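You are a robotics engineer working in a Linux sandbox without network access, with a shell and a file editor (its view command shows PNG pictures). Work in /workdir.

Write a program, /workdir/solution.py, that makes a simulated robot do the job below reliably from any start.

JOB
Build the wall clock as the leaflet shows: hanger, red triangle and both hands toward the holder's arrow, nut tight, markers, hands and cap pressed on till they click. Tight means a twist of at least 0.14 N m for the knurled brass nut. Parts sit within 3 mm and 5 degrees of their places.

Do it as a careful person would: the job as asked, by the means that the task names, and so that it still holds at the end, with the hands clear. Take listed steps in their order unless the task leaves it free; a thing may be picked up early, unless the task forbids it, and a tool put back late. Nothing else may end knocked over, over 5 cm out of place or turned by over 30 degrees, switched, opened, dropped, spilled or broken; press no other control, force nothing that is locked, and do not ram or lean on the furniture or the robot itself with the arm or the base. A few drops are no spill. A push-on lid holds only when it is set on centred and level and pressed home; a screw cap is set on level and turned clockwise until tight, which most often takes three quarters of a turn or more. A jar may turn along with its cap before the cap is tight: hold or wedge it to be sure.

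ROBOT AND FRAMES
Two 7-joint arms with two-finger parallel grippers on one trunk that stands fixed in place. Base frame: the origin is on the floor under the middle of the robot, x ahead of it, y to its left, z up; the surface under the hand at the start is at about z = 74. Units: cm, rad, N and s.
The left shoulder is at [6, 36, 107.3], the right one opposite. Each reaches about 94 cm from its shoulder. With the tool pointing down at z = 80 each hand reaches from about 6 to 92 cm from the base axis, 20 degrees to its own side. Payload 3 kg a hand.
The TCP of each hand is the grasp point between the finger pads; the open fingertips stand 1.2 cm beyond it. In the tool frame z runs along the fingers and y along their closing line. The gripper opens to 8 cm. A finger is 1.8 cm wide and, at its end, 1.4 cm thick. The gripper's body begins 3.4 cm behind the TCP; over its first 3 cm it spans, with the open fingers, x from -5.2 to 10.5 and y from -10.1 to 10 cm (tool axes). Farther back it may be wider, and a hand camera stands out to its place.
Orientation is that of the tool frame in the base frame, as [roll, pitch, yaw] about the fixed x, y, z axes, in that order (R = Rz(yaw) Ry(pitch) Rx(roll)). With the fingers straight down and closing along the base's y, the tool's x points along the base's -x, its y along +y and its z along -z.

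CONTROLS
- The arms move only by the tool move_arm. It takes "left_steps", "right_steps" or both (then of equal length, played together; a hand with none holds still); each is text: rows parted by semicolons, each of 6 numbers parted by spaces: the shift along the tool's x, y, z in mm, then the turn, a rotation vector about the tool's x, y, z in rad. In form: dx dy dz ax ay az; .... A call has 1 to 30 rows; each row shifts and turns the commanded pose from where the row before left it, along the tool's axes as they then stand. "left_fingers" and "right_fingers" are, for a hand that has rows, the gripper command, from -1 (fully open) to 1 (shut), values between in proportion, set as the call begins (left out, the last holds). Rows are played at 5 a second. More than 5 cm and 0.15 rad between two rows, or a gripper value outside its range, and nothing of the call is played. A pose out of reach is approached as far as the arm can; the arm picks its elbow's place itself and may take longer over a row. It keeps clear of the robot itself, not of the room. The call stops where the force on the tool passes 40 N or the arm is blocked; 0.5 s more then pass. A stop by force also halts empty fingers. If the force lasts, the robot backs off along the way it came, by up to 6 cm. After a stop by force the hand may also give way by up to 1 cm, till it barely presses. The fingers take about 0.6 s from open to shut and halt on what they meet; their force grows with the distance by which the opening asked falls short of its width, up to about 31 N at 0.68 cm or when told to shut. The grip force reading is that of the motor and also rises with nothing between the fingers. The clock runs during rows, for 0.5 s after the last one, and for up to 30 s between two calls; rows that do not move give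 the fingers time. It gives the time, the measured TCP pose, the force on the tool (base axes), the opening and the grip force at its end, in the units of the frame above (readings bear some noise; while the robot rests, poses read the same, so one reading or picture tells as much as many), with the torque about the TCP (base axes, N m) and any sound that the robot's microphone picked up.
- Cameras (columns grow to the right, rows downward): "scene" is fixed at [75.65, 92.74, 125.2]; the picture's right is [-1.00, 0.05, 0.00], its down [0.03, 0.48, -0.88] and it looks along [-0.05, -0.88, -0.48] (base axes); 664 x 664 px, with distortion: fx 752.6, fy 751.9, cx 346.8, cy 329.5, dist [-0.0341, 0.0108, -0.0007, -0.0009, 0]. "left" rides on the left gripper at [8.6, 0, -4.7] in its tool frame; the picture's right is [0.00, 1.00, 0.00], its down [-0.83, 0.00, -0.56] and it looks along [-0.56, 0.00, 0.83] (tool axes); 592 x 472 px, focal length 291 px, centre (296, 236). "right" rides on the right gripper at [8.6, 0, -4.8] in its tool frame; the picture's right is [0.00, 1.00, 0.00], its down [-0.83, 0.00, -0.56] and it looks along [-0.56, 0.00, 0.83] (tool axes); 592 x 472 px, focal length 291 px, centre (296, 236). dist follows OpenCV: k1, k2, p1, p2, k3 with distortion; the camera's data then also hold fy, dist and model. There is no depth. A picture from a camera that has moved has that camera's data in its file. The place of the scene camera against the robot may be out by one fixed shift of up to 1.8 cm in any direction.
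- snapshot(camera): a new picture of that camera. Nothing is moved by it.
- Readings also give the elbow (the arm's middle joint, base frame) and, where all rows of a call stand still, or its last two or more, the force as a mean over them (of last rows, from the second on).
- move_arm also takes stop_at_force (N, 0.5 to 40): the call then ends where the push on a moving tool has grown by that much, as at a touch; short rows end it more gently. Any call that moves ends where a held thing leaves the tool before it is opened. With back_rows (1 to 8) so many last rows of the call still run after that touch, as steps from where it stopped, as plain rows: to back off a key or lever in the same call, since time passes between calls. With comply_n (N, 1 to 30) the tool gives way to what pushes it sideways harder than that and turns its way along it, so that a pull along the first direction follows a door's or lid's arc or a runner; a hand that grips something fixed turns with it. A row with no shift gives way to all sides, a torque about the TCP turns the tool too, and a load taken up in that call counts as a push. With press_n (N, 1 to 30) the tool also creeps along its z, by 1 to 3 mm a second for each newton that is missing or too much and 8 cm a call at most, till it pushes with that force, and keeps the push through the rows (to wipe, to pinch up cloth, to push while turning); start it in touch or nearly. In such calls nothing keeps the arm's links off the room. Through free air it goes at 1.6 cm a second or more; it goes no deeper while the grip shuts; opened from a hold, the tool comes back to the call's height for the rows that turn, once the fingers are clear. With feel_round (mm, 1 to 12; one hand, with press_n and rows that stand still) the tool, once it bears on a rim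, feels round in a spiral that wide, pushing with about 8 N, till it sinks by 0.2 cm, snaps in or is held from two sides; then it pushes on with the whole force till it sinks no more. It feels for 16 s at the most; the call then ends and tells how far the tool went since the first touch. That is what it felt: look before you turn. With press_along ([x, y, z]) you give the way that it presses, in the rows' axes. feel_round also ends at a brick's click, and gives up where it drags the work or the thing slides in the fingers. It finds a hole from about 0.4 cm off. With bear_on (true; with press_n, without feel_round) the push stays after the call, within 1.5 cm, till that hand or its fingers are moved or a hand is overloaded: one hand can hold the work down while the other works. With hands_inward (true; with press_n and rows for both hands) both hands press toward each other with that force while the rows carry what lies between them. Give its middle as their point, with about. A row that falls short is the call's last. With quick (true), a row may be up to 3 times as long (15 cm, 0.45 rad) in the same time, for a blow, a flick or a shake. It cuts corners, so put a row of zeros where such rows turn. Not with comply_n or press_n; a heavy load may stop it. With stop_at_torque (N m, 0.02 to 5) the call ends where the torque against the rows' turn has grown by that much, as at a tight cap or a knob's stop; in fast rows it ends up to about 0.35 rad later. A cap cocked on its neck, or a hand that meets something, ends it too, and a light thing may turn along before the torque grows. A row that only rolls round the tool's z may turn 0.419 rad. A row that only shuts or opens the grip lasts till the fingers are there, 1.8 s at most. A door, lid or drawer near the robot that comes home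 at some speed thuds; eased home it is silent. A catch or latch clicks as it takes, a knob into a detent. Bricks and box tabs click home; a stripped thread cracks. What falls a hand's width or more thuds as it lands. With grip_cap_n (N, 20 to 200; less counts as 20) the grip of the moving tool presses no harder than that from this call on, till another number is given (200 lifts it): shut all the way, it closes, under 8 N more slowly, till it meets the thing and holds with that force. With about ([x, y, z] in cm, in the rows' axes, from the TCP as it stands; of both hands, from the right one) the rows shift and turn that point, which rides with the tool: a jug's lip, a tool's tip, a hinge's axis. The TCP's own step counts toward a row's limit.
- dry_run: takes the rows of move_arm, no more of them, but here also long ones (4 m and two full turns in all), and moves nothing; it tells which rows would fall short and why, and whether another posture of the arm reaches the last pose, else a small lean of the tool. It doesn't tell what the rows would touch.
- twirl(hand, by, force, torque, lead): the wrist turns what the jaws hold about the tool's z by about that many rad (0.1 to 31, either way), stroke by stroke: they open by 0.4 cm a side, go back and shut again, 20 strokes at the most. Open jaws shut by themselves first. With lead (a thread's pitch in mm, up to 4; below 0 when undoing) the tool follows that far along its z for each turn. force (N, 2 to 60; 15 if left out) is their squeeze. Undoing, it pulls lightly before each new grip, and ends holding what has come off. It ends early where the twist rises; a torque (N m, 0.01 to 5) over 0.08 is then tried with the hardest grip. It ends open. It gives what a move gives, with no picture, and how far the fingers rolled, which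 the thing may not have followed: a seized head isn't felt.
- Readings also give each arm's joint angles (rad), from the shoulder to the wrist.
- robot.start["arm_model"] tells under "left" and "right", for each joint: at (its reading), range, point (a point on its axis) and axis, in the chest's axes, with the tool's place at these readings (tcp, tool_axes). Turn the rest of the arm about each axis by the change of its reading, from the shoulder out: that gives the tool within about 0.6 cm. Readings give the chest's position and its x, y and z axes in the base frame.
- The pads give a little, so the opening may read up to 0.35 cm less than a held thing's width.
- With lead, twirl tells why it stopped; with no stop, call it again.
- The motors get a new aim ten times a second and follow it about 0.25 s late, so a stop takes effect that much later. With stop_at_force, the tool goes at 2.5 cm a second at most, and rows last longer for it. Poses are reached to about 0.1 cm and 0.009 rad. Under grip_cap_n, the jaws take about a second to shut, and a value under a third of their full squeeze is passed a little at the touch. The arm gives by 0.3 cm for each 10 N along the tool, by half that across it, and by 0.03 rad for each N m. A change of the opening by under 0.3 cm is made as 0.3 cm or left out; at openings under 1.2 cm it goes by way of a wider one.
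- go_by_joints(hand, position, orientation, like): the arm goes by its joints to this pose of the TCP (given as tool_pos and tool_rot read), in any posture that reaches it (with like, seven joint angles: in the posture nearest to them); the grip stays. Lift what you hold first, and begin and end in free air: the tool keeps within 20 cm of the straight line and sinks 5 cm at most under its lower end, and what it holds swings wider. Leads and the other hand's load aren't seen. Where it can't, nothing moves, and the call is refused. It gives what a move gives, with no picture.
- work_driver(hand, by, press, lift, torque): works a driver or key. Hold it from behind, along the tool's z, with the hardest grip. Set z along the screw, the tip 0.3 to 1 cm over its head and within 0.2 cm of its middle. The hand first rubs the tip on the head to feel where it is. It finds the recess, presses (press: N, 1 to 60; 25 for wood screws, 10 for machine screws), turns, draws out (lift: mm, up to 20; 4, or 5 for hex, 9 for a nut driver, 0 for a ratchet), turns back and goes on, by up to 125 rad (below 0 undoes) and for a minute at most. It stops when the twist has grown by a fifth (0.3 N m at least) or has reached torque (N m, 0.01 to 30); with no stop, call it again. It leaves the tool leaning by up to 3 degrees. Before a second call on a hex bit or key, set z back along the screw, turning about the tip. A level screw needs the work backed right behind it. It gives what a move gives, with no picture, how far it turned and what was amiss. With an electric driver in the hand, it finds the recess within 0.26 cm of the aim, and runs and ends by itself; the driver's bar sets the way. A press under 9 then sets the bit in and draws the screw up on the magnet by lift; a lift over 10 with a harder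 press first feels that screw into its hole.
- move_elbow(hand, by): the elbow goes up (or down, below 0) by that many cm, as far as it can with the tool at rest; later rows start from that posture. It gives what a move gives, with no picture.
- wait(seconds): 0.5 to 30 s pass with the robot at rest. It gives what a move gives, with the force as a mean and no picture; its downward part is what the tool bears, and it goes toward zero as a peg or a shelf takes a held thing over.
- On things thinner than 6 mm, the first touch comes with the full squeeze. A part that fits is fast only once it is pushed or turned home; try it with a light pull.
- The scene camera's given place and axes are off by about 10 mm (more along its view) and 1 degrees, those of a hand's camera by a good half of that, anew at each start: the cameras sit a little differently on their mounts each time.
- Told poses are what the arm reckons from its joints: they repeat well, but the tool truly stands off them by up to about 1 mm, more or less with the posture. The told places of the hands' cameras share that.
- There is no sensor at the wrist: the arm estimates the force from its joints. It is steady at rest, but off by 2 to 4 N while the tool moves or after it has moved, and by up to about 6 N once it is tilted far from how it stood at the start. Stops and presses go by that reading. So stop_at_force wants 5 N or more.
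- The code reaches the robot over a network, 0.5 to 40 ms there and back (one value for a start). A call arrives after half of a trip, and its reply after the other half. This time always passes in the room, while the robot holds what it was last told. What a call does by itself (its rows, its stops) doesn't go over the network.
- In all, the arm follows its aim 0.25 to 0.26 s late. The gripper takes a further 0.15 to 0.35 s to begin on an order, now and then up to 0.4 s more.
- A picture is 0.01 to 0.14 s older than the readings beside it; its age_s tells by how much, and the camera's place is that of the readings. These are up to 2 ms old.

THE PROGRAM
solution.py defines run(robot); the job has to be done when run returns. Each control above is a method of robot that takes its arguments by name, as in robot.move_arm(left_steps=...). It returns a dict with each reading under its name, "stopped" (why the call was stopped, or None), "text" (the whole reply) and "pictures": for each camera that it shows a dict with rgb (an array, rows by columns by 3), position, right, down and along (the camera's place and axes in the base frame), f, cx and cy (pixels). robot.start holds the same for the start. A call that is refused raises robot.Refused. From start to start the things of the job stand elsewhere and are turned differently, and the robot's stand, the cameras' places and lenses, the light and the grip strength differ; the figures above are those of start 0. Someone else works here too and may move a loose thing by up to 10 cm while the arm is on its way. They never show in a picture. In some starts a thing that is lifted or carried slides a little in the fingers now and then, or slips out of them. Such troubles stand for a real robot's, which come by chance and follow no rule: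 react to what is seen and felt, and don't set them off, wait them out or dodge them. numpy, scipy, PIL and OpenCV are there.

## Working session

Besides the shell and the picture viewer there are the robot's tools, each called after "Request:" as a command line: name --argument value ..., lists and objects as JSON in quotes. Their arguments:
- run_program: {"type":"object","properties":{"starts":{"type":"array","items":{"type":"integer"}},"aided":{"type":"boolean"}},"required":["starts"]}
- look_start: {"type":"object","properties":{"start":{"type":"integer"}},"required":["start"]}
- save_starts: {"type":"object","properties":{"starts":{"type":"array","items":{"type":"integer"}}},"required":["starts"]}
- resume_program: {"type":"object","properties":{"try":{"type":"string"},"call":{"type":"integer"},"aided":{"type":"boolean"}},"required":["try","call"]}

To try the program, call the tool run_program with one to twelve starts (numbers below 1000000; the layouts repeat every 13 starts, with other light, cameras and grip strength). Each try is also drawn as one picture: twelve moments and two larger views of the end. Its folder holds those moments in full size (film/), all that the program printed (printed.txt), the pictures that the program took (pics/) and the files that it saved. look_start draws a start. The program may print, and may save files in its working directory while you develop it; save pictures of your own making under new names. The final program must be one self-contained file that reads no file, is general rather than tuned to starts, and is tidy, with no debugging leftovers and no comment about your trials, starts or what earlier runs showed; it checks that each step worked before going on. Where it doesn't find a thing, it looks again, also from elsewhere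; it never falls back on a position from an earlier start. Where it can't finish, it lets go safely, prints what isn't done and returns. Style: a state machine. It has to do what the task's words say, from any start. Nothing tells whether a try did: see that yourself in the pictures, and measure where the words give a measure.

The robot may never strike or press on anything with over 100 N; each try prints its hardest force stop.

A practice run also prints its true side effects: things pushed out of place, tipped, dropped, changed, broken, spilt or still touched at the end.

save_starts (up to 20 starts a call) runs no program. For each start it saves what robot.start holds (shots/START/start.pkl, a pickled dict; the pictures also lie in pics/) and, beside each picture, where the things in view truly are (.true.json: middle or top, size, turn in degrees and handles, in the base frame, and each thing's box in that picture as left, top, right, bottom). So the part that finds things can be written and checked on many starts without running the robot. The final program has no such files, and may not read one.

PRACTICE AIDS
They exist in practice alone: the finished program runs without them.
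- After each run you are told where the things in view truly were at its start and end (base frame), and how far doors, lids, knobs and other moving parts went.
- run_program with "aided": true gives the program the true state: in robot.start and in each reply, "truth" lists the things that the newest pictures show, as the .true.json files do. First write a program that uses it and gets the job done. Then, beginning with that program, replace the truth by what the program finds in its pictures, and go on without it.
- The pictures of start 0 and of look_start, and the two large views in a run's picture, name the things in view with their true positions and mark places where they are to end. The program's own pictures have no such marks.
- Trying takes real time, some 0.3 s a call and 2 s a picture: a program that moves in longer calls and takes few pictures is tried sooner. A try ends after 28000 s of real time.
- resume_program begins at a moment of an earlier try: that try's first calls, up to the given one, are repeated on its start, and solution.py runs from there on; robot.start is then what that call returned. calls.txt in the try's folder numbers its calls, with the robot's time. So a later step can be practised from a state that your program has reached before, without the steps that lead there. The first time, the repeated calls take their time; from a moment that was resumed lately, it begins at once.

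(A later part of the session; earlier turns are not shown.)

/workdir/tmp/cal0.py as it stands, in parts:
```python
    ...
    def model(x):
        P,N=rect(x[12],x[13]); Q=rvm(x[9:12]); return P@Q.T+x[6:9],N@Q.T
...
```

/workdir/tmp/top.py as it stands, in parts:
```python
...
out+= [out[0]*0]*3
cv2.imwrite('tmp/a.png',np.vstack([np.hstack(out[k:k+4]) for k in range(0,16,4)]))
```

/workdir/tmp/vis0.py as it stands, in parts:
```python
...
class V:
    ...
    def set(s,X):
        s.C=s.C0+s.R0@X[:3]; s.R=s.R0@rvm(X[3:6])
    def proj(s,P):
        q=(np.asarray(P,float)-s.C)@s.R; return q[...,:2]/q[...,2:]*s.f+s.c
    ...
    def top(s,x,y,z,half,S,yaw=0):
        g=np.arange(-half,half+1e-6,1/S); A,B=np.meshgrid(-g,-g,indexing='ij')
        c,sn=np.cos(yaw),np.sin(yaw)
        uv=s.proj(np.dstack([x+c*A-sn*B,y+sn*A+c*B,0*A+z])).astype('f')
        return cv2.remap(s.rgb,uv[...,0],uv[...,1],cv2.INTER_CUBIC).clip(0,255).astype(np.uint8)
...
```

Request:
run_program --starts '[1,2,3,4,11]'

```text
start 1: the program ran to its end; ended at 61 s after 55 calls; force stops 0; side effects: none; picture: runs/006_start1/film.png
truly, at the start (base frame, cm): clock movement middle [87.0, 35.8, 77.4], turned -45.0 degrees; red rubber spacer middle [85.9, -9.3, 75.8], turned -97.0 degrees; blue resin dial middle [64.6, 37.0, 80.5], turned -92.0 degrees; steel washer middle [85.1, -15.3, 75.7], turned -97.0 degrees; knurled brass nut middle [84.4, -21.2, 75.2], turned -97.0 degrees; large gold marker middle [64.7, -8.1, 75.6], turned -85.0 degrees; large gold marker middle [65.0, -12.3, 75.6], turned -85.0 degrees; large gold marker middle [69.1, -7.8, 75.6], turned -85.0 degrees; large gold marker middle [69.4, -12.0, 75.6], turned -85.0 degrees; small white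 marker middle [65.4, -16.5, 75.6], turned -85.0 degrees; small white marker middle [65.7, -20.7, 75.6], turned -85.0 degrees; small white marker middle [66.0, -24.9, 75.6], turned -85.0 degrees; small white marker middle [66.4, -29.1, 75.6], turned -85.0 degrees; small white marker middle [69.7, -16.1, 75.6], turned -85.0 degrees; small white marker middle [70.1, -20.3, 75.6], turned -85.0 degrees; small white marker middle [70.4, -24.5, 75.6], turned -85.0 degrees
truly, at the end (base frame, cm): clock movement middle [87.0, 35.8, 77.4], turned -45.0 degrees; red rubber spacer middle [85.9, -9.3, 75.8], turned -97.0 degrees; blue resin dial middle [64.6, 37.0, 80.5], turned -92.0 degrees; steel washer middle [85.1, -15.3, 75.7], turned -97.0 degrees; knurled brass nut middle [84.4, -21.2, 75.2], turned -97.0 degrees; large gold marker middle [64.7, -8.1, 75.6], turned -85.0 degrees; large gold marker middle [65.0, -12.3, 75.6], turned -85.0 degrees; large gold marker middle [69.1, -7.8, 75.6], turned -85.0 degrees; large gold marker middle [69.4, -12.0, 75.6], turned -85.0 degrees; small white marker middle [65.4, -16.5, 75.6], turned -85.0 degrees; small white marker middle [65.7, -20.7, 75.6], turned -85.0 degrees; small white marker middle [66.0, -24.9, 75.6], turned -85.0 degrees; small white marker middle [66.4, -29.1, 75.6], turned -85.0 degrees; small white marker middle [69.7, -16.1, 75.6], turned -85.0 degrees; small white marker middle [70.1, -20.3, 75.6], turned -85.0 degrees; small white marker middle [70.4, -24.5, 75.6], turned -85.0 degrees
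1, 2.3, -0.5] op 8.01 0.0 t 18.1 
l go [70.45 12.23 88.44] [-0.6   0.35  0.3 ] err [-0.021 -0.013 -0.015] 0.0026 str 52.7 None F [2.4, 1.4, 1.1] op 8.01 0.1 t 20.3 
l go [70.45 12.23 88.44] [-0.6   0.35  0.3 ] err [-0.021 -0.003 -0.015] 0.0025 str 52.7 None F [2.4, 1.3, 0.9] op 5.98 0.0 t 22.8 
l go [70.45 12.23 88.44] [-0.6   0.35  0.3 ] err [-0.021 -0.003 -0.015] 0.0025 str 52.7 None F [2.3, 1.3, 0.9] op 3.99 0.1 t 25.3 
l go [70.45 12.23 88.44] [-0.6   0.35  0.3 ] err [-0.021 -0.003 -0.015] 0.0025 str 52.7 None F [2.3, 1.4, 0.9] op 2.42 0.0 t 27.7 
l go [70.45 12.23 88.44] [-0.6   0.35  0.3 ] err [-0.021 -0.003 -0.015] 0.0025 str 52.7 None F [2.5, 1.3, 0.9] op 1.19 0.2 t 30.2 
l go [ 55  45 105] [0.5 0.  0. ] err [ 0.04 -0.05 -0.01] 0.0054 str 45.0 None F [0.0, 0.6, 1.6] op 1.19 0.0 t 32.8 
r go [65.02  8.6  91.76] [-2.49 -0.2   0.  ] err [-0.075  0.023  0.056] 0.0046 str 61.3 None F [1.3, 2.8, -1.4] op 8.01 0.1 t 35.6 
r go [65.06  8.62 88.23] [-2.49 -0.35  0.  ] err [ 0.038 -0.054  0.035] 0.0054 str 58.7 None F [-1.0, 1.3, 1.3] op 8.01 0.1 t 37.0 
r go [68.55  6.63 90.03] [-1.75 -0.2   0.2 ] err [-0.018 -0.031  0.01 ] 0.0036 str 61.5 None F [-0.1, 0.2, -0.3] op 8.01 0.1 t 39.3 
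r go [71.86  9.12 90.8 ] [-0.95  0.1   0.3 ] err [-0.039  0.04  -0.036] 0.0033 str 65.3 None F [0.0, 0.6, -0.5] op 8.01 0.1 t 41.7 
r go [71.36 12.6  88.69] [-0.15  0.4   0.2 ] err [-0.041 -0.024  0.021] 0.0029 str 65.1 None F [-1.2, 1.5, 0.5] op 8.01 0.0 t 44.0 
r go [72.94 14.58 94.83] [0.65 0.4  0.  ] err [ 0.047  0.011 -0.054] 0.0029 str 67.8 None F [-1.0, 0.1, -0.6] op 8.01 0.1 t 46.3 
r go [71.71 13.65 86.97] [0.65 0.4  0.  ] err [-0.003 -0.08  -0.033] 0.0029 str 66.4 None F [-0.7, 2.2, 0.7] op 8.01 0.0 t 47.7 
r go [71.29 13.33 89.59] [0.65 0.8  0.  ] err [ 0.024 -0.007 -0.006] 0.0034 str 61.6 None F [-0.1, 1.3, -1.2] op 8.01 0.1 t 49.4 
r go [68.91 15.49 88.28] [ 0.95  0.45 -0.3 ] err [0.007 0.014 0.007] 0.0013 str 63.9 None F [0.3, 2.1, -0.5] op 8.01 0.1 t 51.3 
r go [68.91 15.49 88.28] [ 0.95  0.45 -0.3 ] err [0.007 0.004 0.017] 0.0013 str 63.9 None F [0.3, 2.1, -0.6] op 5.98 0.0 t 53.9 
r go [68.91 15.49 88.28] [ 0.95  0.45 -0.3 ] err [0.007 0.004 0.017] 0.0013 str 63.9 None F [0.3, 2.1, -0.6] op 3.99 0.1 t 56.2 
r go [68.91 15.49 88.28] [ 0.95  0.45 -0.3 ] err [0.007 0.004 0.017] 0.0013 str 63.9 None F [0.4, 2.1, -0.8] op 2.42 0.1 t 58.7 
r go [68.91 15.49 88.28] [ 0.95  0.45 -0.3 ] err [0.007 0.004 0.017] 0.0013 str 63.9 None F [0.4, 2.2, -0.5] op 1.19 0.1 t 61.3

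start 2: the program ran to its end; ended at 61 s after 55 calls; force stops 0; side effects: none; picture: runs/006_start2/film.png
truly, at the start (base frame, cm): clock movement middle [86.8, 37.9, 77.4], turned -18.0 degrees; red rubber spacer middle [84.8, -3.5, 75.8], turned -88.0 degrees; blue resin dial middle [66.9, 44.7, 80.5], turned -129.0 degrees; steel washer middle [85.0, -9.5, 75.7], turned -88.0 degrees; knurled brass nut middle [85.2, -15.5, 75.2], turned -88.0 degrees; large gold marker middle [60.4, -0.5, 75.6], turned -91.0 degrees; large gold marker middle [60.3, -4.7, 75.6], turned -91.0 degrees; large gold marker middle [64.8, -0.6, 75.6], turned -91.0 degrees; large gold marker middle [64.7, -4.8, 75.6], turned -91.0 degrees; small white marker middle [60.3, -8.9, 75.6], turned -91.0 degrees; small white marker middle [60.2, -13.1, 75.6], turned -91.0 degrees; small white marker middle [60.1, -17.3, 75.6], turned -91.0 degrees; small white marker middle [60.0, -21.5, 75.6], turned -91.0 degrees; small white marker middle [64.7, -9.0, 75.6], turned -91.0 degrees; small white marker middle [64.6, -13.2, 75.6], turned -91.0 degrees; small white marker middle [64.5, -17.4, 75.6], turned -91.0 degrees
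truly, at the end (base frame, cm): clock movement middle [86.8, 37.9, 77.4], turned -18.0 degrees; red rubber spacer middle [84.8, -3.5, 75.8], turned -88.0 degrees; blue resin dial middle [66.9, 44.7, 80.5], turned -129.0 degrees; steel washer middle [85.0, -9.5, 75.7], turned -88.0 degrees; knurled brass nut middle [85.2, -15.5, 75.2], turned -88.0 degrees; large gold marker middle [60.4, -0.5, 75.6], turned -91.0 degrees; large gold marker middle [60.3, -4.7, 75.6], turned -91.0 degrees; large gold marker middle [64.8, -0.6, 75.6], turned -91.0 degrees; large gold marker middle [64.7, -4.8, 75.6], turned -91.0 degrees; small white marker middle [60.3, -8.9, 75.6], turned -91.0 degrees; small white marker middle [60.2, -13.1, 75.6], turned -91.0 degrees; small white marker middle [60.1, -17.3, 75.6], turned -91.0 degrees; small white marker middle [60.0, -21.5, 75.6], turned -91.0 degrees; small white marker middle [64.7, -9.0, 75.6], turned -91.0 degrees; small white marker middle [64.6, -13.2, 75.6], turned -91.0 degrees; small white marker middle [64.5, -17.4, 75.6], turned -91.0 degrees
 0.1 t 18.1 
l go [70.45 12.23 88.44] [-0.6   0.35  0.3 ] err [-0.031 -0.023  0.045] 0.0036 str 52.7 None F [-1.6, 3.2, 1.9] op 8.01 0.1 t 20.4 
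l go [70.45 12.23 88.44] [-0.6   0.35  0.3 ] err [-0.001  0.017  0.065] 0.0033 str 52.7 None F [-1.5, 2.2, 0.2] op 6.01 0.0 t 22.9 
l go [70.45 12.23 88.44] [-0.6   0.35  0.3 ] err [-0.001  0.027  0.065] 0.0033 str 52.7 None F [-1.5, 2.0, 0.2] op 4.0 0.0 t 25.4 
l go [70.45 12.23 88.44] [-0.6   0.35  0.3 ] err [-0.001  0.017  0.065] 0.0033 str 52.7 None F [-1.4, 2.0, 0.3] op 2.4 0.1 t 27.8 
l go [70.45 12.23 88.44] [-0.6   0.35  0.3 ] err [-0.001  0.017  0.065] 0.0033 str 52.7 None F [-1.5, 2.0, 0.2] op 1.21 0.0 t 30.1 
l go [ 55  45 105] [0.5 0.  0. ] err [ 0.08 -0.01  0.11] 0.0064 str 45.0 None F [0.4, 0.1, -1.4] op 1.21 0.0 t 32.7 
r go [65.02  8.6  91.76] [-2.49 -0.2   0.  ] err [-0.025 -0.027 -0.004] 0.0053 str 61.3 None F [0.2, 0.4, -0.6] op 8.01 0.0 t 35.4 
r go [65.06  8.62 88.23] [-2.49 -0.35  0.  ] err [0.048 0.046 0.005] 0.0037 str 58.7 None F [-2.9, -0.2, 0.8] op 8.01 0.0 t 36.7 
r go [68.55  6.63 90.03] [-1.75 -0.2   0.2 ] err [ 0.032 -0.001 -0.02 ] 0.0035 str 61.5 None F [-1.7, -1.6, -2.7] op 8.01 0.0 t 39.1 
r go [71.86  9.12 90.8 ] [-0.95  0.1   0.3 ] err [ 0.031 -0.01  -0.016] 0.0063 str 65.3 None F [-1.8, 1.7, 1.0] op 8.01 0.0 t 41.4 
r go [71.36 12.6  88.69] [-0.15  0.4   0.2 ] err [ 0.009 -0.004 -0.009] 0.0035 str 65.1 None F [-2.2, 0.9, 0.6] op 8.01 0.1 t 43.7 
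r go [72.94 14.58 94.83] [0.65 0.4  0.  ] err [ 0.027  0.001 -0.024] 0.0033 str 67.8 None F [0.0, -1.1, -1.7] op 8.01 0.2 t 46.1 
r go [71.71 13.65 86.97] [0.65 0.4  0.  ] err [-0.003 -0.01  -0.053] 0.0033 str 66.4 None F [-0.7, -0.1, 0.4] op 8.01 0.0 t 47.4 
r go [71.29 13.33 89.59] [0.65 0.8  0.  ] err [ 0.024 -0.037  0.014] 0.0045 str 61.6 None F [-1.0, 1.4, 2.1] op 8.01 0.0 t 49.1 
r go [68.91 15.49 88.28] [ 0.95  0.45 -0.3 ] err [ 0.017 -0.036  0.017] 0.0031 str 63.9 None F [-0.5, -0.1, 0.7] op 8.01 0.0 t 51.1 
r go [68.91 15.49 88.28] [ 0.95  0.45 -0.3 ] err [ 0.017 -0.036  0.017] 0.0031 str 63.9 None F [-0.5, -0.1, 0.6] op 6.01 0.0 t 53.6 
r go [68.91 15.49 88.28] [ 0.95  0.45 -0.3 ] err [ 0.017 -0.036  0.017] 0.0031 str 63.9 None F [-0.5, -0.1, 0.6] op 4.0 0.0 t 56.1 
r go [68.91 15.49 88.28] [ 0.95  0.45 -0.3 ] err [ 0.017 -0.036  0.017] 0.0031 str 63.9 None F [-0.5, -0.1, 0.7] op 2.4 0.0 t 58.5 
r go [68.91 15.49 88.28] [ 0.95  0.45 -0.3 ] err [ 0.017 -0.036  0.017] 0.0031 str 63.9 None F [-0.6, -0.1, 0.6] op 1.21 0.1 t 61.0

start 3: the program ran to its end; ended at 61 s after 55 calls; force stops 0; side effects: none; picture: runs/006_start3/film.png
truly, at the start (base frame, cm): clock movement middle [81.7, 41.7, 77.4], turned -7.0 degrees; red rubber spacer middle [84.6, -0.6, 75.8], turned -93.0 degrees; blue resin dial middle [61.0, 40.0, 80.5], turned -135.0 degrees; steel washer middle [84.2, -6.6, 75.7], turned -93.0 degrees; knurled brass nut middle [83.9, -12.6, 75.2], turned -93.0 degrees; large gold marker middle [65.1, -1.4, 75.6], turned -102.0 degrees; large gold marker middle [64.2, -5.5, 75.6], turned -102.0 degrees; large gold marker middle [69.4, -2.3, 75.6], turned -102.0 degrees; large gold marker middle [68.5, -6.4, 75.6],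 turned -102.0 degrees; small white marker middle [63.4, -9.6, 75.6], turned -102.0 degrees; small white marker middle [62.5, -13.7, 75.6], turned -102.0 degrees; small white marker middle [61.6, -17.8, 75.6], turned -102.0 degrees; small white marker middle [60.8, -21.9, 75.6], turned -102.0 degrees; small white marker middle [67.7, -10.5, 75.6], turned -102.0 degrees; small white marker middle [66.8, -14.6, 75.6], turned -102.0 degrees; small white marker middle [65.9, -18.7, 75.6], turned -102.0 degrees
truly, at the end (base frame, cm): clock movement middle [81.7, 41.7, 77.4], turned -7.0 degrees; red rubber spacer middle [84.6, -0.6, 75.8], turned -93.0 degrees; blue resin dial middle [61.0, 40.0, 80.5], turned -135.0 degrees; steel washer middle [84.2, -6.6, 75.7], turned -93.0 degrees; knurled brass nut middle [83.9, -12.6, 75.2], turned -93.0 degrees; large gold marker middle [65.1, -1.4, 75.6], turned -102.0 degrees; large gold marker middle [64.2, -5.5, 75.6], turned -102.0 degrees; large gold marker middle [69.4, -2.3, 75.6], turned -102.0 degrees; large gold marker middle [68.5, -6.4, 75.6], turned -102.0 degrees; small white marker middle [63.4, -9.6, 75.6], turned -102.0 degrees; small white marker middle [62.5, -13.7, 75.6], turned -102.0 degrees; small white marker middle [61.6, -17.8, 75.6], turned -102.0 degrees; small white marker middle [60.8, -21.9, 75.6], turned -102.0 degrees; small white marker middle [67.7, -10.5, 75.6], turned -102.0 degrees; small white marker middle [66.8, -14.6, 75.6], turned -102.0 degrees; small white marker middle [65.9, -18.7, 75.6], turned -102.0 degrees
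 8.02 0.0 t 17.9 
l go [70.45 12.23 88.44] [-0.6   0.35  0.3 ] err [-0.041  0.057  0.025] 0.0046 str 52.7 None F [1.4, -0.5, 1.5] op 8.02 0.0 t 20.2 
l go [70.45 12.23 88.44] [-0.6   0.35  0.3 ] err [-0.041  0.057  0.025] 0.0046 str 52.7 None F [1.6, -0.6, 1.4] op 6.0 0.0 t 22.7 
l go [70.45 12.23 88.44] [-0.6   0.35  0.3 ] err [-0.041  0.057  0.025] 0.0046 str 52.7 None F [1.6, -0.5, 1.4] op 3.99 0.0 t 25.3 
l go [70.45 12.23 88.44] [-0.6   0.35  0.3 ] err [-0.041  0.057  0.025] 0.0046 str 52.7 None F [1.5, -0.4, 1.4] op 2.39 0.0 t 27.8 
l go [70.45 12.23 88.44] [-0.6   0.35  0.3 ] err [-0.041  0.057  0.025] 0.0046 str 52.7 None F [1.4, -0.5, 1.4] op 1.22 0.1 t 30.4 
l go [ 55  45 105] [0.5 0.  0. ] err [ 0.06  0.   -0.03] 0.0060 str 45.0 None F [-0.4, -0.3, 0.7] op 1.22 0.0 t 32.9 
r go [65.02  8.6  91.76] [-2.49 -0.2   0.  ] err [-0.035  0.043  0.056] 0.0046 str 61.3 None F [0.5, -1.3, 0.2] op 8.02 0.2 t 35.4 
r go [65.06  8.62 88.23] [-2.49 -0.35  0.  ] err [0.028 0.046 0.005] 0.0051 str 58.7 None F [-0.2, -0.3, 1.4] op 8.02 0.0 t 36.8 
r go [68.55  6.63 90.03] [-1.75 -0.2   0.2 ] err [ 0.012 -0.031  0.02 ] 0.0034 str 61.5 None F [-0.5, -0.7, 1.6] op 8.02 0.0 t 39.1 
r go [71.86  9.12 90.8 ] [-0.95  0.1   0.3 ] err [0.071 0.02  0.024] 0.0025 str 65.3 None F [0.2, -2.0, 0.6] op 8.02 0.0 t 41.5 
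r go [71.36 12.6  88.69] [-0.15  0.4   0.2 ] err [0.009 0.016 0.011] 0.0022 str 65.1 None F [0.2, -1.1, 2.9] op 8.02 0.1 t 43.8 
r go [72.94 14.58 94.83] [0.65 0.4  0.  ] err [ 0.037 -0.049 -0.024] 0.0035 str 67.8 None F [-0.1, -1.0, 2.2] op 8.02 0.0 t 46.1 
r go [71.71 13.65 86.97] [0.65 0.4  0.  ] err [ 0.037 -0.06  -0.033] 0.0028 str 66.4 None F [0.5, -2.0, 1.9] op 8.02 0.1 t 47.5 
r go [71.29 13.33 89.59] [0.65 0.8  0.  ] err [-0.046 -0.007 -0.066] 0.0044 str 61.6 None F [0.4, -1.6, 3.5] op 8.02 0.1 t 49.2 
r go [68.91 15.49 88.28] [ 0.95  0.45 -0.3 ] err [-0.033 -0.046 -0.023] 0.0041 str 63.9 None F [-1.3, -1.3, 1.8] op 8.02 0.0 t 51.1 
r go [68.91 15.49 88.28] [ 0.95  0.45 -0.3 ] err [-0.033 -0.046 -0.013] 0.0041 str 63.9 None F [-1.3, -1.3, 1.7] op 6.0 0.2 t 53.7 
r go [68.91 15.49 88.28] [ 0.95  0.45 -0.3 ] err [-0.033 -0.056 -0.013] 0.0041 str 63.9 None F [-1.3, -1.3, 1.7] op 3.99 0.1 t 56.2 
r go [68.91 15.49 88.28] [ 0.95  0.45 -0.3 ] err [-0.033 -0.046 -0.013] 0.0041 str 63.9 None F [-1.4, -1.3, 1.8] op 2.39 0.1 t 58.8 
r go [68.91 15.49 88.28] [ 0.95  0.45 -0.3 ] err [-0.033 -0.046 -0.013] 0.0041 str 63.9 None F [-1.2, -1.3, 1.7] op 1.22 0.0 t 61.1

start 4: the program ran to its end; ended at 63 s after 55 calls; force stops 0; side effects: none; picture: runs/006_start4/film.png
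truly, at the start (base frame, cm): clock movement middle [84.4, 42.8, 77.4], turned -38.0 degrees; red rubber spacer middle [80.0, -9.6, 75.8], turned -80.0 degrees; blue resin dial middle [64.9, 35.5, 80.5], turned -94.0 degrees; steel washer middle [81.1, -15.5, 75.7], turned -80.0 degrees; knurled brass nut middle [82.2, -21.4, 75.2], turned -80.0 degrees; large gold marker middle [59.4, -5.5, 75.6], turned -86.0 degrees; large gold marker middle [59.6, -9.7, 75.6], turned -86.0 degrees; large gold marker middle [63.8, -5.3, 75.6], turned -86.0 degrees; large gold marker middle [64.0, -9.5, 75.6], turned -86.0 degrees; small white marker middle [59.9, -13.9, 75.6], turned -86.0 degrees; small white marker middle [60.1, -18.1, 75.6], turned -86.0 degrees; small white marker middle [60.4, -22.3, 75.6], turned -86.0 degrees; small white marker middle [60.7, -26.5, 75.6], turned -86.0 degrees; small white marker middle [64.3, -13.7, 75.6], turned -86.0 degrees; small white marker middle [64.5, -17.8, 75.6], turned -86.0 degrees; small white marker middle [64.8, -22.0, 75.6], turned -86.0 degrees
truly, at the end (base frame, cm): clock movement middle [84.4, 42.8, 77.4], turned -38.0 degrees; red rubber spacer middle [80.0, -9.6, 75.8], turned -80.0 degrees; blue resin dial middle [64.9, 35.5, 80.5], turned -94.0 degrees; steel washer middle [81.1, -15.5, 75.7], turned -80.0 degrees; knurled brass nut middle [82.2, -21.4, 75.2], turned -80.0 degrees; large gold marker middle [59.4, -5.5, 75.6], turned -86.0 degrees; large gold marker middle [59.6, -9.7, 75.6], turned -86.0 degrees; large gold marker middle [63.8, -5.3, 75.6], turned -86.0 degrees; large gold marker middle [64.0, -9.5, 75.6], turned -86.0 degrees; small white marker middle [59.9, -13.9, 75.6], turned -86.0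 degrees; small white marker middle [60.1, -18.1, 75.6], turned -86.0 degrees; small white marker middle [60.4, -22.3, 75.6], turned -86.0 degrees; small white marker middle [60.7, -26.5, 75.6], turned -86.0 degrees; small white marker middle [64.3, -13.7, 75.6], turned -86.0 degrees; small white marker middle [64.5, -17.8, 75.6], turned -86.0 degrees; small white marker middle [64.8, -22.0, 75.6], turned -86.0 degrees
0.0 t 18.3 
l go [70.45 12.23 88.44] [-0.6   0.35  0.3 ] err [-0.061  0.017  0.075] 0.0037 str 52.7 None F [0.7, -0.3, -1.2] op 8.01 0.0 t 20.5 
l go [70.45 12.23 88.44] [-0.6   0.35  0.3 ] err [-0.061  0.017  0.075] 0.0037 str 52.7 None F [0.7, -0.3, -1.2] op 6.0 0.1 t 22.9 
l go [70.45 12.23 88.44] [-0.6   0.35  0.3 ] err [-0.061  0.017  0.075] 0.0031 str 52.7 None F [0.6, -0.3, -1.2] op 4.0 0.0 t 25.4 
l go [70.45 12.23 88.44] [-0.6   0.35  0.3 ] err [-0.071  0.017  0.075] 0.0037 str 52.7 None F [0.7, -0.3, -1.2] op 2.4 0.0 t 28.0 
l go [70.45 12.23 88.44] [-0.6   0.35  0.3 ] err [-0.061  0.017  0.075] 0.0031 str 52.7 None F [0.7, -0.3, -1.2] op 1.21 0.1 t 30.6 
l go [ 55  45 105] [0.5 0.  0. ] err [ 0.01 -0.05  0.02] 0.0044 str 45.0 None F [0.7, -0.4, -1.8] op 1.21 0.0 t 33.2 
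r go [65.02  8.6  91.76] [-2.49 -0.2   0.  ] err [-0.035  0.023 -0.044] 0.0046 str 61.3 None F [0.2, -1.5, -0.4] op 8.01 0.0 t 36.1 
r go [65.06  8.62 88.23] [-2.49 -0.35  0.  ] err [ 0.008  0.016 -0.035] 0.0044 str 58.7 None F [0.8, -1.1, 1.0] op 8.01 0.1 t 37.5 
r go [68.55  6.63 90.03] [-1.75 -0.2   0.2 ] err [-0.058 -0.001 -0.08 ] 0.0047 str 61.5 None F [0.6, -1.5, -0.3] op 8.01 0.1 t 39.8 
r go [71.86  9.12 90.8 ] [-0.95  0.1   0.3 ] err [-0.009 -0.05  -0.106] 0.0055 str 65.3 None F [0.7, -0.7, 0.4] op 8.01 0.0 t 42.2 
r go [71.36 12.6  88.69] [-0.15  0.4   0.2 ] err [-0.041  0.006 -0.069] 0.0025 str 65.1 None F [0.6, -1.0, 1.5] op 8.01 0.0 t 44.6 
r go [72.94 14.58 94.83] [0.65 0.4  0.  ] err [-0.023 -0.079 -0.124] 0.0040 str 67.8 None F [0.9, -0.6, 0.2] op 8.01 0.0 t 46.9 
r go [71.71 13.65 86.97] [0.65 0.4  0.  ] err [-0.013 -0.    -0.053] 0.0040 str 66.4 None F [1.3, -0.9, -0.1] op 8.01 0.1 t 48.3 
r go [71.29 13.33 89.59] [0.65 0.8  0.  ] err [-0.036 -0.037 -0.076] 0.0042 str 61.6 None F [1.1, -1.4, -0.4] op 8.01 0.0 t 50.1 
r go [68.91 15.49 88.28] [ 0.95  0.45 -0.3 ] err [ 0.017 -0.036 -0.043] 0.0022 str 63.9 None F [1.6, -1.5, 0.3] op 8.01 0.1 t 52.0 
r go [68.91 15.49 88.28] [ 0.95  0.45 -0.3 ] err [ 0.017 -0.036 -0.043] 0.0022 str 63.9 None F [1.7, -1.7, 0.3] op 6.0 0.0 t 54.6 
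r go [68.91 15.49 88.28] [ 0.95  0.45 -0.3 ] err [ 0.017 -0.036 -0.043] 0.0022 str 63.9 None F [1.7, -1.6, 0.5] op 4.0 0.0 t 57.2 
r go [68.91 15.49 88.28] [ 0.95  0.45 -0.3 ] err [ 0.017 -0.036 -0.043] 0.0022 str 63.9 None F [1.7, -1.6, 0.4] op 2.4 0.0 t 59.8 
r go [68.91 15.49 88.28] [ 0.95  0.45 -0.3 ] err [ 0.017 -0.036 -0.043] 0.0022 str 63.9 None F [1.6, -1.7, 0.4] op 1.21 0.0 t 62.5

start 11: the program ran to its end; ended at 61 s after 55 calls; force stops 0; side effects: none; picture: runs/006_start11/film.png
truly, at the start (base frame, cm): clock movement middle [87.1, 37.5, 77.4], turned -15.0 degrees; red rubber spacer middle [81.3, -6.3, 75.8], turned -78.0 degrees; blue resin dial middle [65.7, 46.4, 80.5], turned -111.0 degrees; steel washer middle [82.6, -12.2, 75.7], turned -78.0 degrees; knurled brass nut middle [83.8, -18.0, 75.2], turned -78.0 degrees; large gold marker middle [62.6, -2.0, 75.6], turned -100.0 degrees; large gold marker middle [61.8, -6.1, 75.6], turned -100.0 degrees; large gold marker middle [66.9, -2.7, 75.6], turned -100.0 degrees; large gold marker middle [66.2, -6.9, 75.6], turned -100.0 degrees; small white marker middle [61.1, -10.3, 75.6], turned -100.0 degrees; small white marker middle [60.4, -14.4, 75.6], turned -100.0 degrees; small white marker middle [59.6, -18.5, 75.6], turned -100.0 degrees; small white marker middle [58.9, -22.7, 75.6], turned -100.0 degrees; small white marker middle [65.4, -11.0, 75.6], turned -100.0 degrees; small white marker middle [64.7, -15.2, 75.6], turned -100.0 degrees; small white marker middle [64.0, -19.3, 75.6], turned -100.0 degrees
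truly, at the end (base frame, cm): clock movement middle [87.1, 37.5, 77.4], turned -15.0 degrees; red rubber spacer middle [81.3, -6.3, 75.8], turned -78.0 degrees; blue resin dial middle [65.7, 46.4, 80.5], turned -111.0 degrees; steel washer middle [82.6, -12.2, 75.7], turned -78.0 degrees; knurled brass nut middle [83.8, -18.0, 75.2], turned -78.0 degrees; large gold marker middle [62.6, -2.0, 75.6], turned -100.0 degrees; large gold marker middle [61.8, -6.1, 75.6], turned -100.0 degrees; large gold marker middle [66.9, -2.7, 75.6], turned -100.0 degrees; large gold marker middle [66.2, -6.9, 75.6], turned -100.0 degrees; small white marker middle [61.1, -10.3, 75.6], turned -100.0 degrees; small white marker middle [60.4, -14.4, 75.6], turned -100.0 degrees; small white marker middle [59.6, -18.5, 75.6], turned -100.0 degrees; small white marker middle [58.9, -22.7, 75.6], turned -100.0 degrees; small white marker middle [65.4, -11.0, 75.6], turned -100.0 degrees; small white marker middle [64.7, -15.2, 75.6], turned -100.0 degrees; small white marker middle [64.0, -19.3, 75.6], turned -100.0 degrees
, 3.6] op 8.0 0.1 t 18.1 
l go [70.45 12.23 88.44] [-0.6   0.35  0.3 ] err [-0.001 -0.013  0.095] 0.0081 str 52.7 None F [-2.3, 2.5, 2.5] op 8.0 0.1 t 20.4 
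l go [70.45 12.23 88.44] [-0.6   0.35  0.3 ] err [-0.031 -0.083  0.115] 0.0059 str 52.7 None F [-1.8, 3.2, 1.6] op 6.0 0.0 t 22.9 
l go [70.45 12.23 88.44] [-0.6   0.35  0.3 ] err [-0.031 -0.083  0.115] 0.0059 str 52.7 None F [-1.9, 3.4, 1.7] op 4.0 0.0 t 25.7 
l go [70.45 12.23 88.44] [-0.6   0.35  0.3 ] err [-0.031 -0.083  0.115] 0.0059 str 52.7 None F [-2.1, 3.2, 1.7] op 2.39 0.1 t 28.3 
l go [70.45 12.23 88.44] [-0.6   0.35  0.3 ] err [-0.031 -0.083  0.115] 0.0059 str 52.7 None F [-1.8, 3.4, 1.5] op 1.2 0.1 t 30.6 
l go [ 55  45 105] [0.5 0.  0. ] err [ 0.06 -0.05  0.07] 0.0023 str 45.0 None F [-2.2, 0.0, -1.0] op 1.2 0.1 t 33.2 
r go [65.02  8.6  91.76] [-2.49 -0.2   0.  ] err [ 0.005  0.053 -0.024] 0.0037 str 61.3 None F [-0.2, -1.4, -1.3] op 8.0 0.0 t 35.7 
r go [65.06  8.62 88.23] [-2.49 -0.35  0.  ] err [0.058 0.046 0.005] 0.0039 str 58.7 None F [-0.3, -1.2, 0.2] op 8.0 0.0 t 37.0 
r go [68.55  6.63 90.03] [-1.75 -0.2   0.2 ] err [ 0.042 -0.001  0.01 ] 0.0014 str 61.5 None F [-2.2, -0.3, -0.6] op 8.0 0.0 t 39.4 
r go [71.86  9.12 90.8 ] [-0.95  0.1   0.3 ] err [ 0.001 -0.03  -0.046] 0.0011 str 65.3 None F [-1.6, -0.7, -0.7] op 8.0 0.0 t 41.8 
r go [71.36 12.6  88.69] [-0.15  0.4   0.2 ] err [ 0.039 -0.004 -0.009] 0.0039 str 65.1 None F [-0.7, -0.9, -0.1] op 8.0 0.1 t 44.1 
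r go [72.94 14.58 94.83] [0.65 0.4  0.  ] err [ 0.077 -0.059 -0.024] 0.0042 str 67.8 None F [-1.1, -0.7, -0.2] op 8.0 0.1 t 46.5 
r go [71.71 13.65 86.97] [0.65 0.4  0.  ] err [ 0.037 -0.06   0.007] 0.0048 str 66.4 None F [-0.9, 0.0, -0.7] op 8.0 0.0 t 47.8 
r go [71.29 13.33 89.59] [0.65 0.8  0.  ] err [ 0.084 -0.007 -0.006] 0.0024 str 61.6 None F [-1.0, -0.4, -0.9] op 8.0 0.2 t 49.5 
r go [68.91 15.49 88.28] [ 0.95  0.45 -0.3 ] err [ 0.097 -0.066  0.027] 0.0028 str 63.9 None F [-0.4, -1.6, -0.7] op 8.0 0.0 t 51.5 
r go [68.91 15.49 88.28] [ 0.95  0.45 -0.3 ] err [0.037 0.024 0.037] 0.0045 str 63.9 None F [0.1, -0.8, -0.9] op 6.0 0.1 t 54.0 
r go [68.91 15.49 88.28] [ 0.95  0.45 -0.3 ] err [0.037 0.024 0.037] 0.0045 str 63.9 None F [0.0, -0.7, -0.8] op 4.0 0.1 t 56.6 
r go [68.91 15.49 88.28] [ 0.95  0.45 -0.3 ] err [0.037 0.024 0.027] 0.0028 str 63.9 None F [0.0, -0.7, -0.8] op 2.39 0.1 t 59.0 
r go [68.91 15.49 88.28] [ 0.95  0.45 -0.3 ] err [0.037 0.024 0.037] 0.0042 str 63.9 None F [-0.1, -0.8, -0.7] op 1.2 0.1 t 61.3
```

```bash
cd /workdir; ls runs; time python3 tmp/cal1.py runs/00[5-9]* runs/010*
```

```text
002_start0
003_start8
004_start8
005_start0
006_start1
006_start11
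006_start2
006_start3
006_start4
[ 1.     0.95   0.88   0.8   -0.6   -0.6    0.8   -0.88  23.547 21.053]
('runs/005_start0', 'left') [0.079 0.161 0.827] [0.023 0.145 0.203] [74.316 15.05  74.9  ] [ 0.047 -0.071  0.015]
('runs/005_start0', 'right') [-0.229 -0.058  0.454] [ 0.153  0.375 -0.016] [74.271 14.99  74.582] [-0.116 -0.053  0.148]
('runs/006_start1', 'left') [ 0.001 -0.1    0.909] [-0.017  0.02  -0.04 ] [74.282 15.02  74.825] [-0.043  0.04   0.286]
('runs/006_start1', 'right') [-0.681 -0.008 -0.365] [ 0.228 -0.317 -0.844] [74.118 14.977 74.762] [-0.179  0.053  0.148]
('runs/006_start11', 'left') [ 0.009 -0.659  0.23 ] [-0.331  0.452  0.56 ] [74.256 14.986 74.903] [-0.025 -0.181 -0.285]
('runs/006_start11', 'right') [-0.671 -0.014  0.331] [-0.123  0.262 -0.521] [74.326 14.913 74.856] [ 0.001 -0.182 -0.222]
('runs/006_start2', 'left') [ 0.042  0.025 -1.112] [ 0.583 -0.204  0.239] [74.254 14.935 74.87 ] [-0.009 -0.024 -0.139]
('runs/006_start2', 'right') [-0.121  0.11   0.706] [ 0.397 -0.009  0.152] [74.283 15.036 74.811] [-0.011 -0.016 -0.12 ]
('runs/006_start3', 'left') [-0.051  0.128  0.221] [ 0.355 -0.153 -0.043] [74.277 15.12  74.877] [ 0.067 -0.126  0.076]
('runs/006_start3', 'right') [ 0.229 -0.318  0.435] [ 0.464  0.099 -0.311] [74.342 14.893 74.898] [-0.096 -0.3    0.207]
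('runs/006_start4', 'left') [ 0.737  0.085 -0.797] [ 0.396 -0.1    0.195] [74.283 14.943 74.879] [-0.037  0.018 -0.229]
('runs/006_start4', 'right') [0.148 0.418 0.14 ] [-0.654  0.293  0.266] [74.292 14.952 74.892] [-0.085  0.118 -0.16 ]
('runs/010*', 'left') [ 1558.191  2181.798 -5969.912] [ 81470.986 152060.541 -40237.611] [ -5180.692 -38450.4    37179.983] [2123513.204 1837464.715 1605816.877]
('runs/010*', 'right') [28870.603 28780.509 25819.687] [1323056.128 1587223.535 1443405.302] [21961.22    378.626 25511.989] [1331644.223 1281489.035 1222779.434]
[ 1.094  0.94   0.915  0.801 -0.613 -0.559  0.709 -0.863 23.542 21.048]
('runs/005_start0', 'left') [0.061 0.184 0.853] [0.079 0.193 0.098] [74.315 15.049 74.881] [ 0.054 -0.053  0.129]
('runs/005_start0', 'right') [-0.181  0.029  0.279] [0.143 0.277 0.134] [74.22  14.942 74.769] [-0.087 -0.019 -0.011]
('runs/006_start1', 'left') [ 0.035 -0.102  0.884] [-0.031 -0.066  0.194] [74.286 15.017 74.852] [0.012 0.055 0.04 ]
('runs/006_start1', 'right') [-0.648 -0.024 -0.321] [ 0.237 -0.38  -0.823] [74.129 14.98  74.721] [-0.147  0.046  0.117]
('runs/006_start11', 'left') [ 0.005 -0.663  0.288] [-0.316  0.481  0.332] [74.26  14.987 74.853] [-0.076 -0.176 -0.062]
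('runs/006_start11', 'right') [-0.683 -0.02   0.312] [-0.155  0.296 -0.616] [74.321 14.91  74.88 ] [-0.03  -0.194 -0.125]
('runs/006_start2', 'left') [ 0.049  0.02  -1.107] [ 0.57  -0.211  0.127] [74.254 14.934 74.871] [-0.018 -0.011 -0.035]
('runs/006_start2', 'right') [-0.15   0.11   0.701] [0.39  0.042 0.15 ] [74.282 15.041 74.821] [-0.038 -0.008 -0.109]
('runs/006_start3', 'left') [0.008 0.108 0.223] [ 0.32  -0.272  0.032] [74.282 15.114 74.877] [ 0.108 -0.105 -0.024]
('runs/006_start3', 'right') [ 0.293 -0.354  0.484] [ 0.434 -0.052 -0.   ] [74.358 14.897 74.852] [-0.001 -0.223 -0.124]
('runs/006_start4', 'left') [ 0.678  0.108 -0.85 ] [ 0.401  0.016 -0.057] [74.27  14.946 74.935] [-0.065  0.03   0.044]
('runs/006_start4', 'right') [0.144 0.4   0.202] [-0.631  0.295  0.222] [74.31  14.967 74.833] [-0.091  0.101 -0.116]
('runs/010*', 'left') [ 1.050e+09  1.053e+09 -9.234e+08] [ 4.683e+10  4.836e+10 -4.857e+10] [-7.751e+08 -7.062e+08  8.264e+08] [4.411e+10 3.952e+10 9.522e+09]
('runs/010*', 'right') [7.787e+08 7.344e+08 7.146e+08] [3.959e+10 4.070e+10 3.344e+10] [6.243e+08 6.151e+08 8.291e+08] [4.141e+10 4.039e+10 3.600e+10]
[0.08, 0.12, 0.05, 0.06, 0.05, 0.05, 0.05, 0.04, 0.1, 0.09, 0.08, 0.05, 0.1, 0.17, 0.08, 0.1, 0.16, 0.16, 0.17, 0.04, 0.17, 0.19, 0.07, 0.08, 0.11, 0.05, 0.08, 0.04, 0.04, 0.1, 0.16, 0.06, 0.09, 0.08, 0.11, 0.12, 0.06, 0.07, 0.1, 0.04, 0.07, 0.05, 0.13, 0.11, 0.07, 0.13, 0.34, 0.18, 0.3, 0.21, 0.15, 0.11, 0.11, 0.06, 0.03, 0.05, 0.03, 0.06, 0.09, 0.08, 0.08, 0.17, 0.22, 0.17, 0.23, 0.16, 0.14, 0.14, 0.11, 0.1, 0.12, 0.05, 0.04, 0.05, 0.08, 0.05, 0.08, 0.14, 0.15, 0.12, 0.06, 0.15, 0.1, 0.1, 0.09, 0.1, 0.04, 0.03, 0.04, 0.05, 0.03, 0.04, 0.03, 0.06, 0.05, 0.1, 0.09, 0.11, 0.11, 0.09, 0.12, 0.12, 0.04, 0.03, 0.04, 0.06, 0.05, 0.03, 0.08, 0.04, 0.05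, 0.03, 0.06, 0.09, 0.1, 0.17, 0.09, 0.11, 0.11, 0.04, 0.06, 0.08, 0.06, 0.06, 0.03, 0.05, 0.06, 0.04, 0.09, 0.1, 0.09, 0.26, 0.09, 0.1, 0.1, 0.19, 0.1, 0.05, 0.05, 0.15, 0.11, 0.18, 0.06, 0.09, 0.15, 0.16, 0.21, 0.18, 0.19, 0.15, 0.15, 0.14, 0.16, 0.08, 0.04, 0.08, 0.04, 0.09, 0.13, 0.21, 0.15, 0.17, 0.18, 0.13, 0.37, 0.12, 0.14, 0.1, 0.07, 0.06, 0.1, 0.08, 0.08, 0.08, 0.05, 0.23, 0.16, 0.07, 0.1, 0.1, 0.07, 0.15, 0.11, 0.13, 0.11, 0.14, 0.04, 0.08, 0.08, 0.06, 0.15, 0.09, 0.11, 0.03, 0.1, 0.1, 0.07, 0.17, 0.09, 0.1, 0.09]
real	2m25.324s
user	2m40.614s
sys	0m1.354s
```

```bash
cd /workdir; cat > tmp/geo.py <<'E'
from vis0 import *
X={'left':np.r_[0.061,0.184,0.853,np.radians([0.079,0.193,0.098])],'right':np.r_[-0.181,0.029,0.279,np.radians([0.143,0.277,0.134])]}
def load(pat):
    vs=[V(f) for f in sorted(glob.glob('runs/005_start0/'+pat+'.pkl'))]
    for v in vs: v.set(X[v.h])
    return vs
def grid(im,half,S,step=1):
    im=im.copy(); n=im.shape[0]
    for k in np.arange(-int(half),int(half)+.01,step):
        c=int(round((half-k)*S))
        for a in (0,n-8,n//2-3):
            cv2.line(im,(c,a),(c,a+7),(0,255,0),1); cv2.line(im,(a,c),(a+7,c),(0,255,0),1)
    return im
def side(v,p,half,S):
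    d=np.array(p)-v.C; d[2]=0; d/=np.linalg.norm(d); e=np.array([d[1],-d[0],0])
    g=np.arange(-half,half+1e-6,1/S); A,B=np.meshgrid(-g,g,indexing='ij')
    uv=v.proj(np.array(p)+A[...,None]*[0,0,1]+B[...,None]*e).astype('f')
    return cv2.remap(v.rgb,uv[...,0],uv[...,1],cv2.INTER_CUBIC).clip(0,255).astype(np.uint8)
def save(ims,cols,f='tmp/a.png'):
    H=max(i.shape[0] for i in ims);W=max(i.shape[1] for i in ims); rows=(len(ims)+cols-1)//cols
    M=np.zeros((rows*H,cols*W,3),np.uint8)
    for k,i in enumerate(ims): M[k//cols*H:k//cols*H+i.shape[0],k%cols*W:k%cols*W+i.shape[1]]=i
    cv2.imwrite(f,M[...,::-1])
def cedges(rgb,uv,n,reach):
    t=np.arange(-reach-2,reach+2.01,0.5); q=uv[:,None]+t[None,:,None]*n[:,None]
    g=np.sqrt(sum(gaussian_filter1d(map_coordinates(rgb[...,c],[q[...,1],q[...,0]],order=1,mode='nearest'),1.5,axis=1,order=1)**2 for c in range(3)))*2
    i=np.argmax(g[:,4:-4],1)+4; r=np.arange(len(uv)); a,b,c=g[r,i-1],g[r,i],g[r,i+1]; den=a-2*b+c; ok=(b>=a)&(b>=c)&(den<-1e-6)
    q=uv+(t[i]+0.25*(a-c)/np.where(ok,den,-1))[:,None]*n
    return q,b*ok*((q[:,0]>3)&(q[:,0]<588)&(q[:,1]>3)&(q[:,1]<335))
def nrm(pr,P,T):
    uv=pr(P); t=pr(P+.01*T)-uv; n=np.c_[t[:,1],-t[:,0]]; return uv,n/np.linalg.norm(n,axis=1)[:,None]
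def fit(vs,model,x,reach=(.15,.08,.05,.04),fix=(),thr=6):
    x=np.array(x,float); fr=np.array([i not in fix for i in range(len(x))])
    for rc in reach:
        obs=[]
        for v in vs:
            P,T=model(x,v); uv,n=nrm(v.proj,P,T); q,s=cedges(v.rgb,uv,n,max(1,int(rc*291/np.linalg.norm(P[0]-v.C)))); m=s>thr; obs.append((q[m],n[m],m))
        def fun(y):
            z=x.copy(); z[fr]=y
            return np.concatenate([((v.proj(model(z,v)[0][m])-q)*n).sum(1) for v,(q,n,m) in zip(vs,obs)])
        r=least_squares(fun,x[fr],loss='cauchy',f_scale=.4); x[fr]=r.x
    return x,len(r.fun),round(float(np.median(np.abs(r.fun))),2)
TH=np.linspace(0,2*np.pi,40,endpoint=False); CS=np.c_[np.cos(TH),np.sin(TH),0*TH]; CT=np.c_[-np.sin(TH),np.cos(TH),0*TH]
def circ(x,v=None): return x[:3]+x[3]*CS,CT
def poly(c,n=8):
    c=np.array(c,float); d=np.roll(c,-1,0)-c; t=np.linspace(.15,.85,n)
    return (c[:,None]+t[None,:,None]*d[:,None]).reshape(-1,3),np.repeat(d,n,0)
def box(x,v=None):
    c,s=np.cos(x[3]),np.sin(x[3]); k=np.array([[1,1],[-1,1],[-1,-1],[1,-1]])*x[4:6]/2
    return poly(np.c_[x[0]+c*k[:,0]-s*k[:,1],x[1]+s*k[:,0]+c*k[:,1],np.full(4,x[2])],12)
E
cat > tmp/g1.py <<'E'
from geo import *
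h=load('left_h*'); m=load('left_m*'); t=load('right_t*')
ims=[grid(h[8].top(73,15,75.6,5,48),5,48),grid(h[1].top(73,15,75.6,5,48),5,48),grid(m[4].top(80,39.5,75.8,5,48,np.radians(-22)),5,48),
 grid(side(m[2],[79.95,39.2,77.5],4,60),4,60),grid(side(m[0],[79.95,39.2,77.5],4,60),4,60),
 grid(side(t[3],[77.0,-7.1,75.5],2,120),2,120),grid(side(t[4],[76.8,-16.6,75.5],2,120),2,120),grid(side(t[11],[82.9,-25.6,75.5],2,120),2,120),
 grid(side(t[11],[83.1,-19.6,75.5],2,120),2,120),grid(side(t[12],[63.9,-9,75.5],2,120),2,120),grid(side(t[19],[61.6,-21.4,75.5],2,120),2,120),grid(side(t[3],[83.4,-7.6,75.5],2,120),2,120)]
save(ims,4)
E
python3 tmp/g1.py
```

```text
(no output)
```

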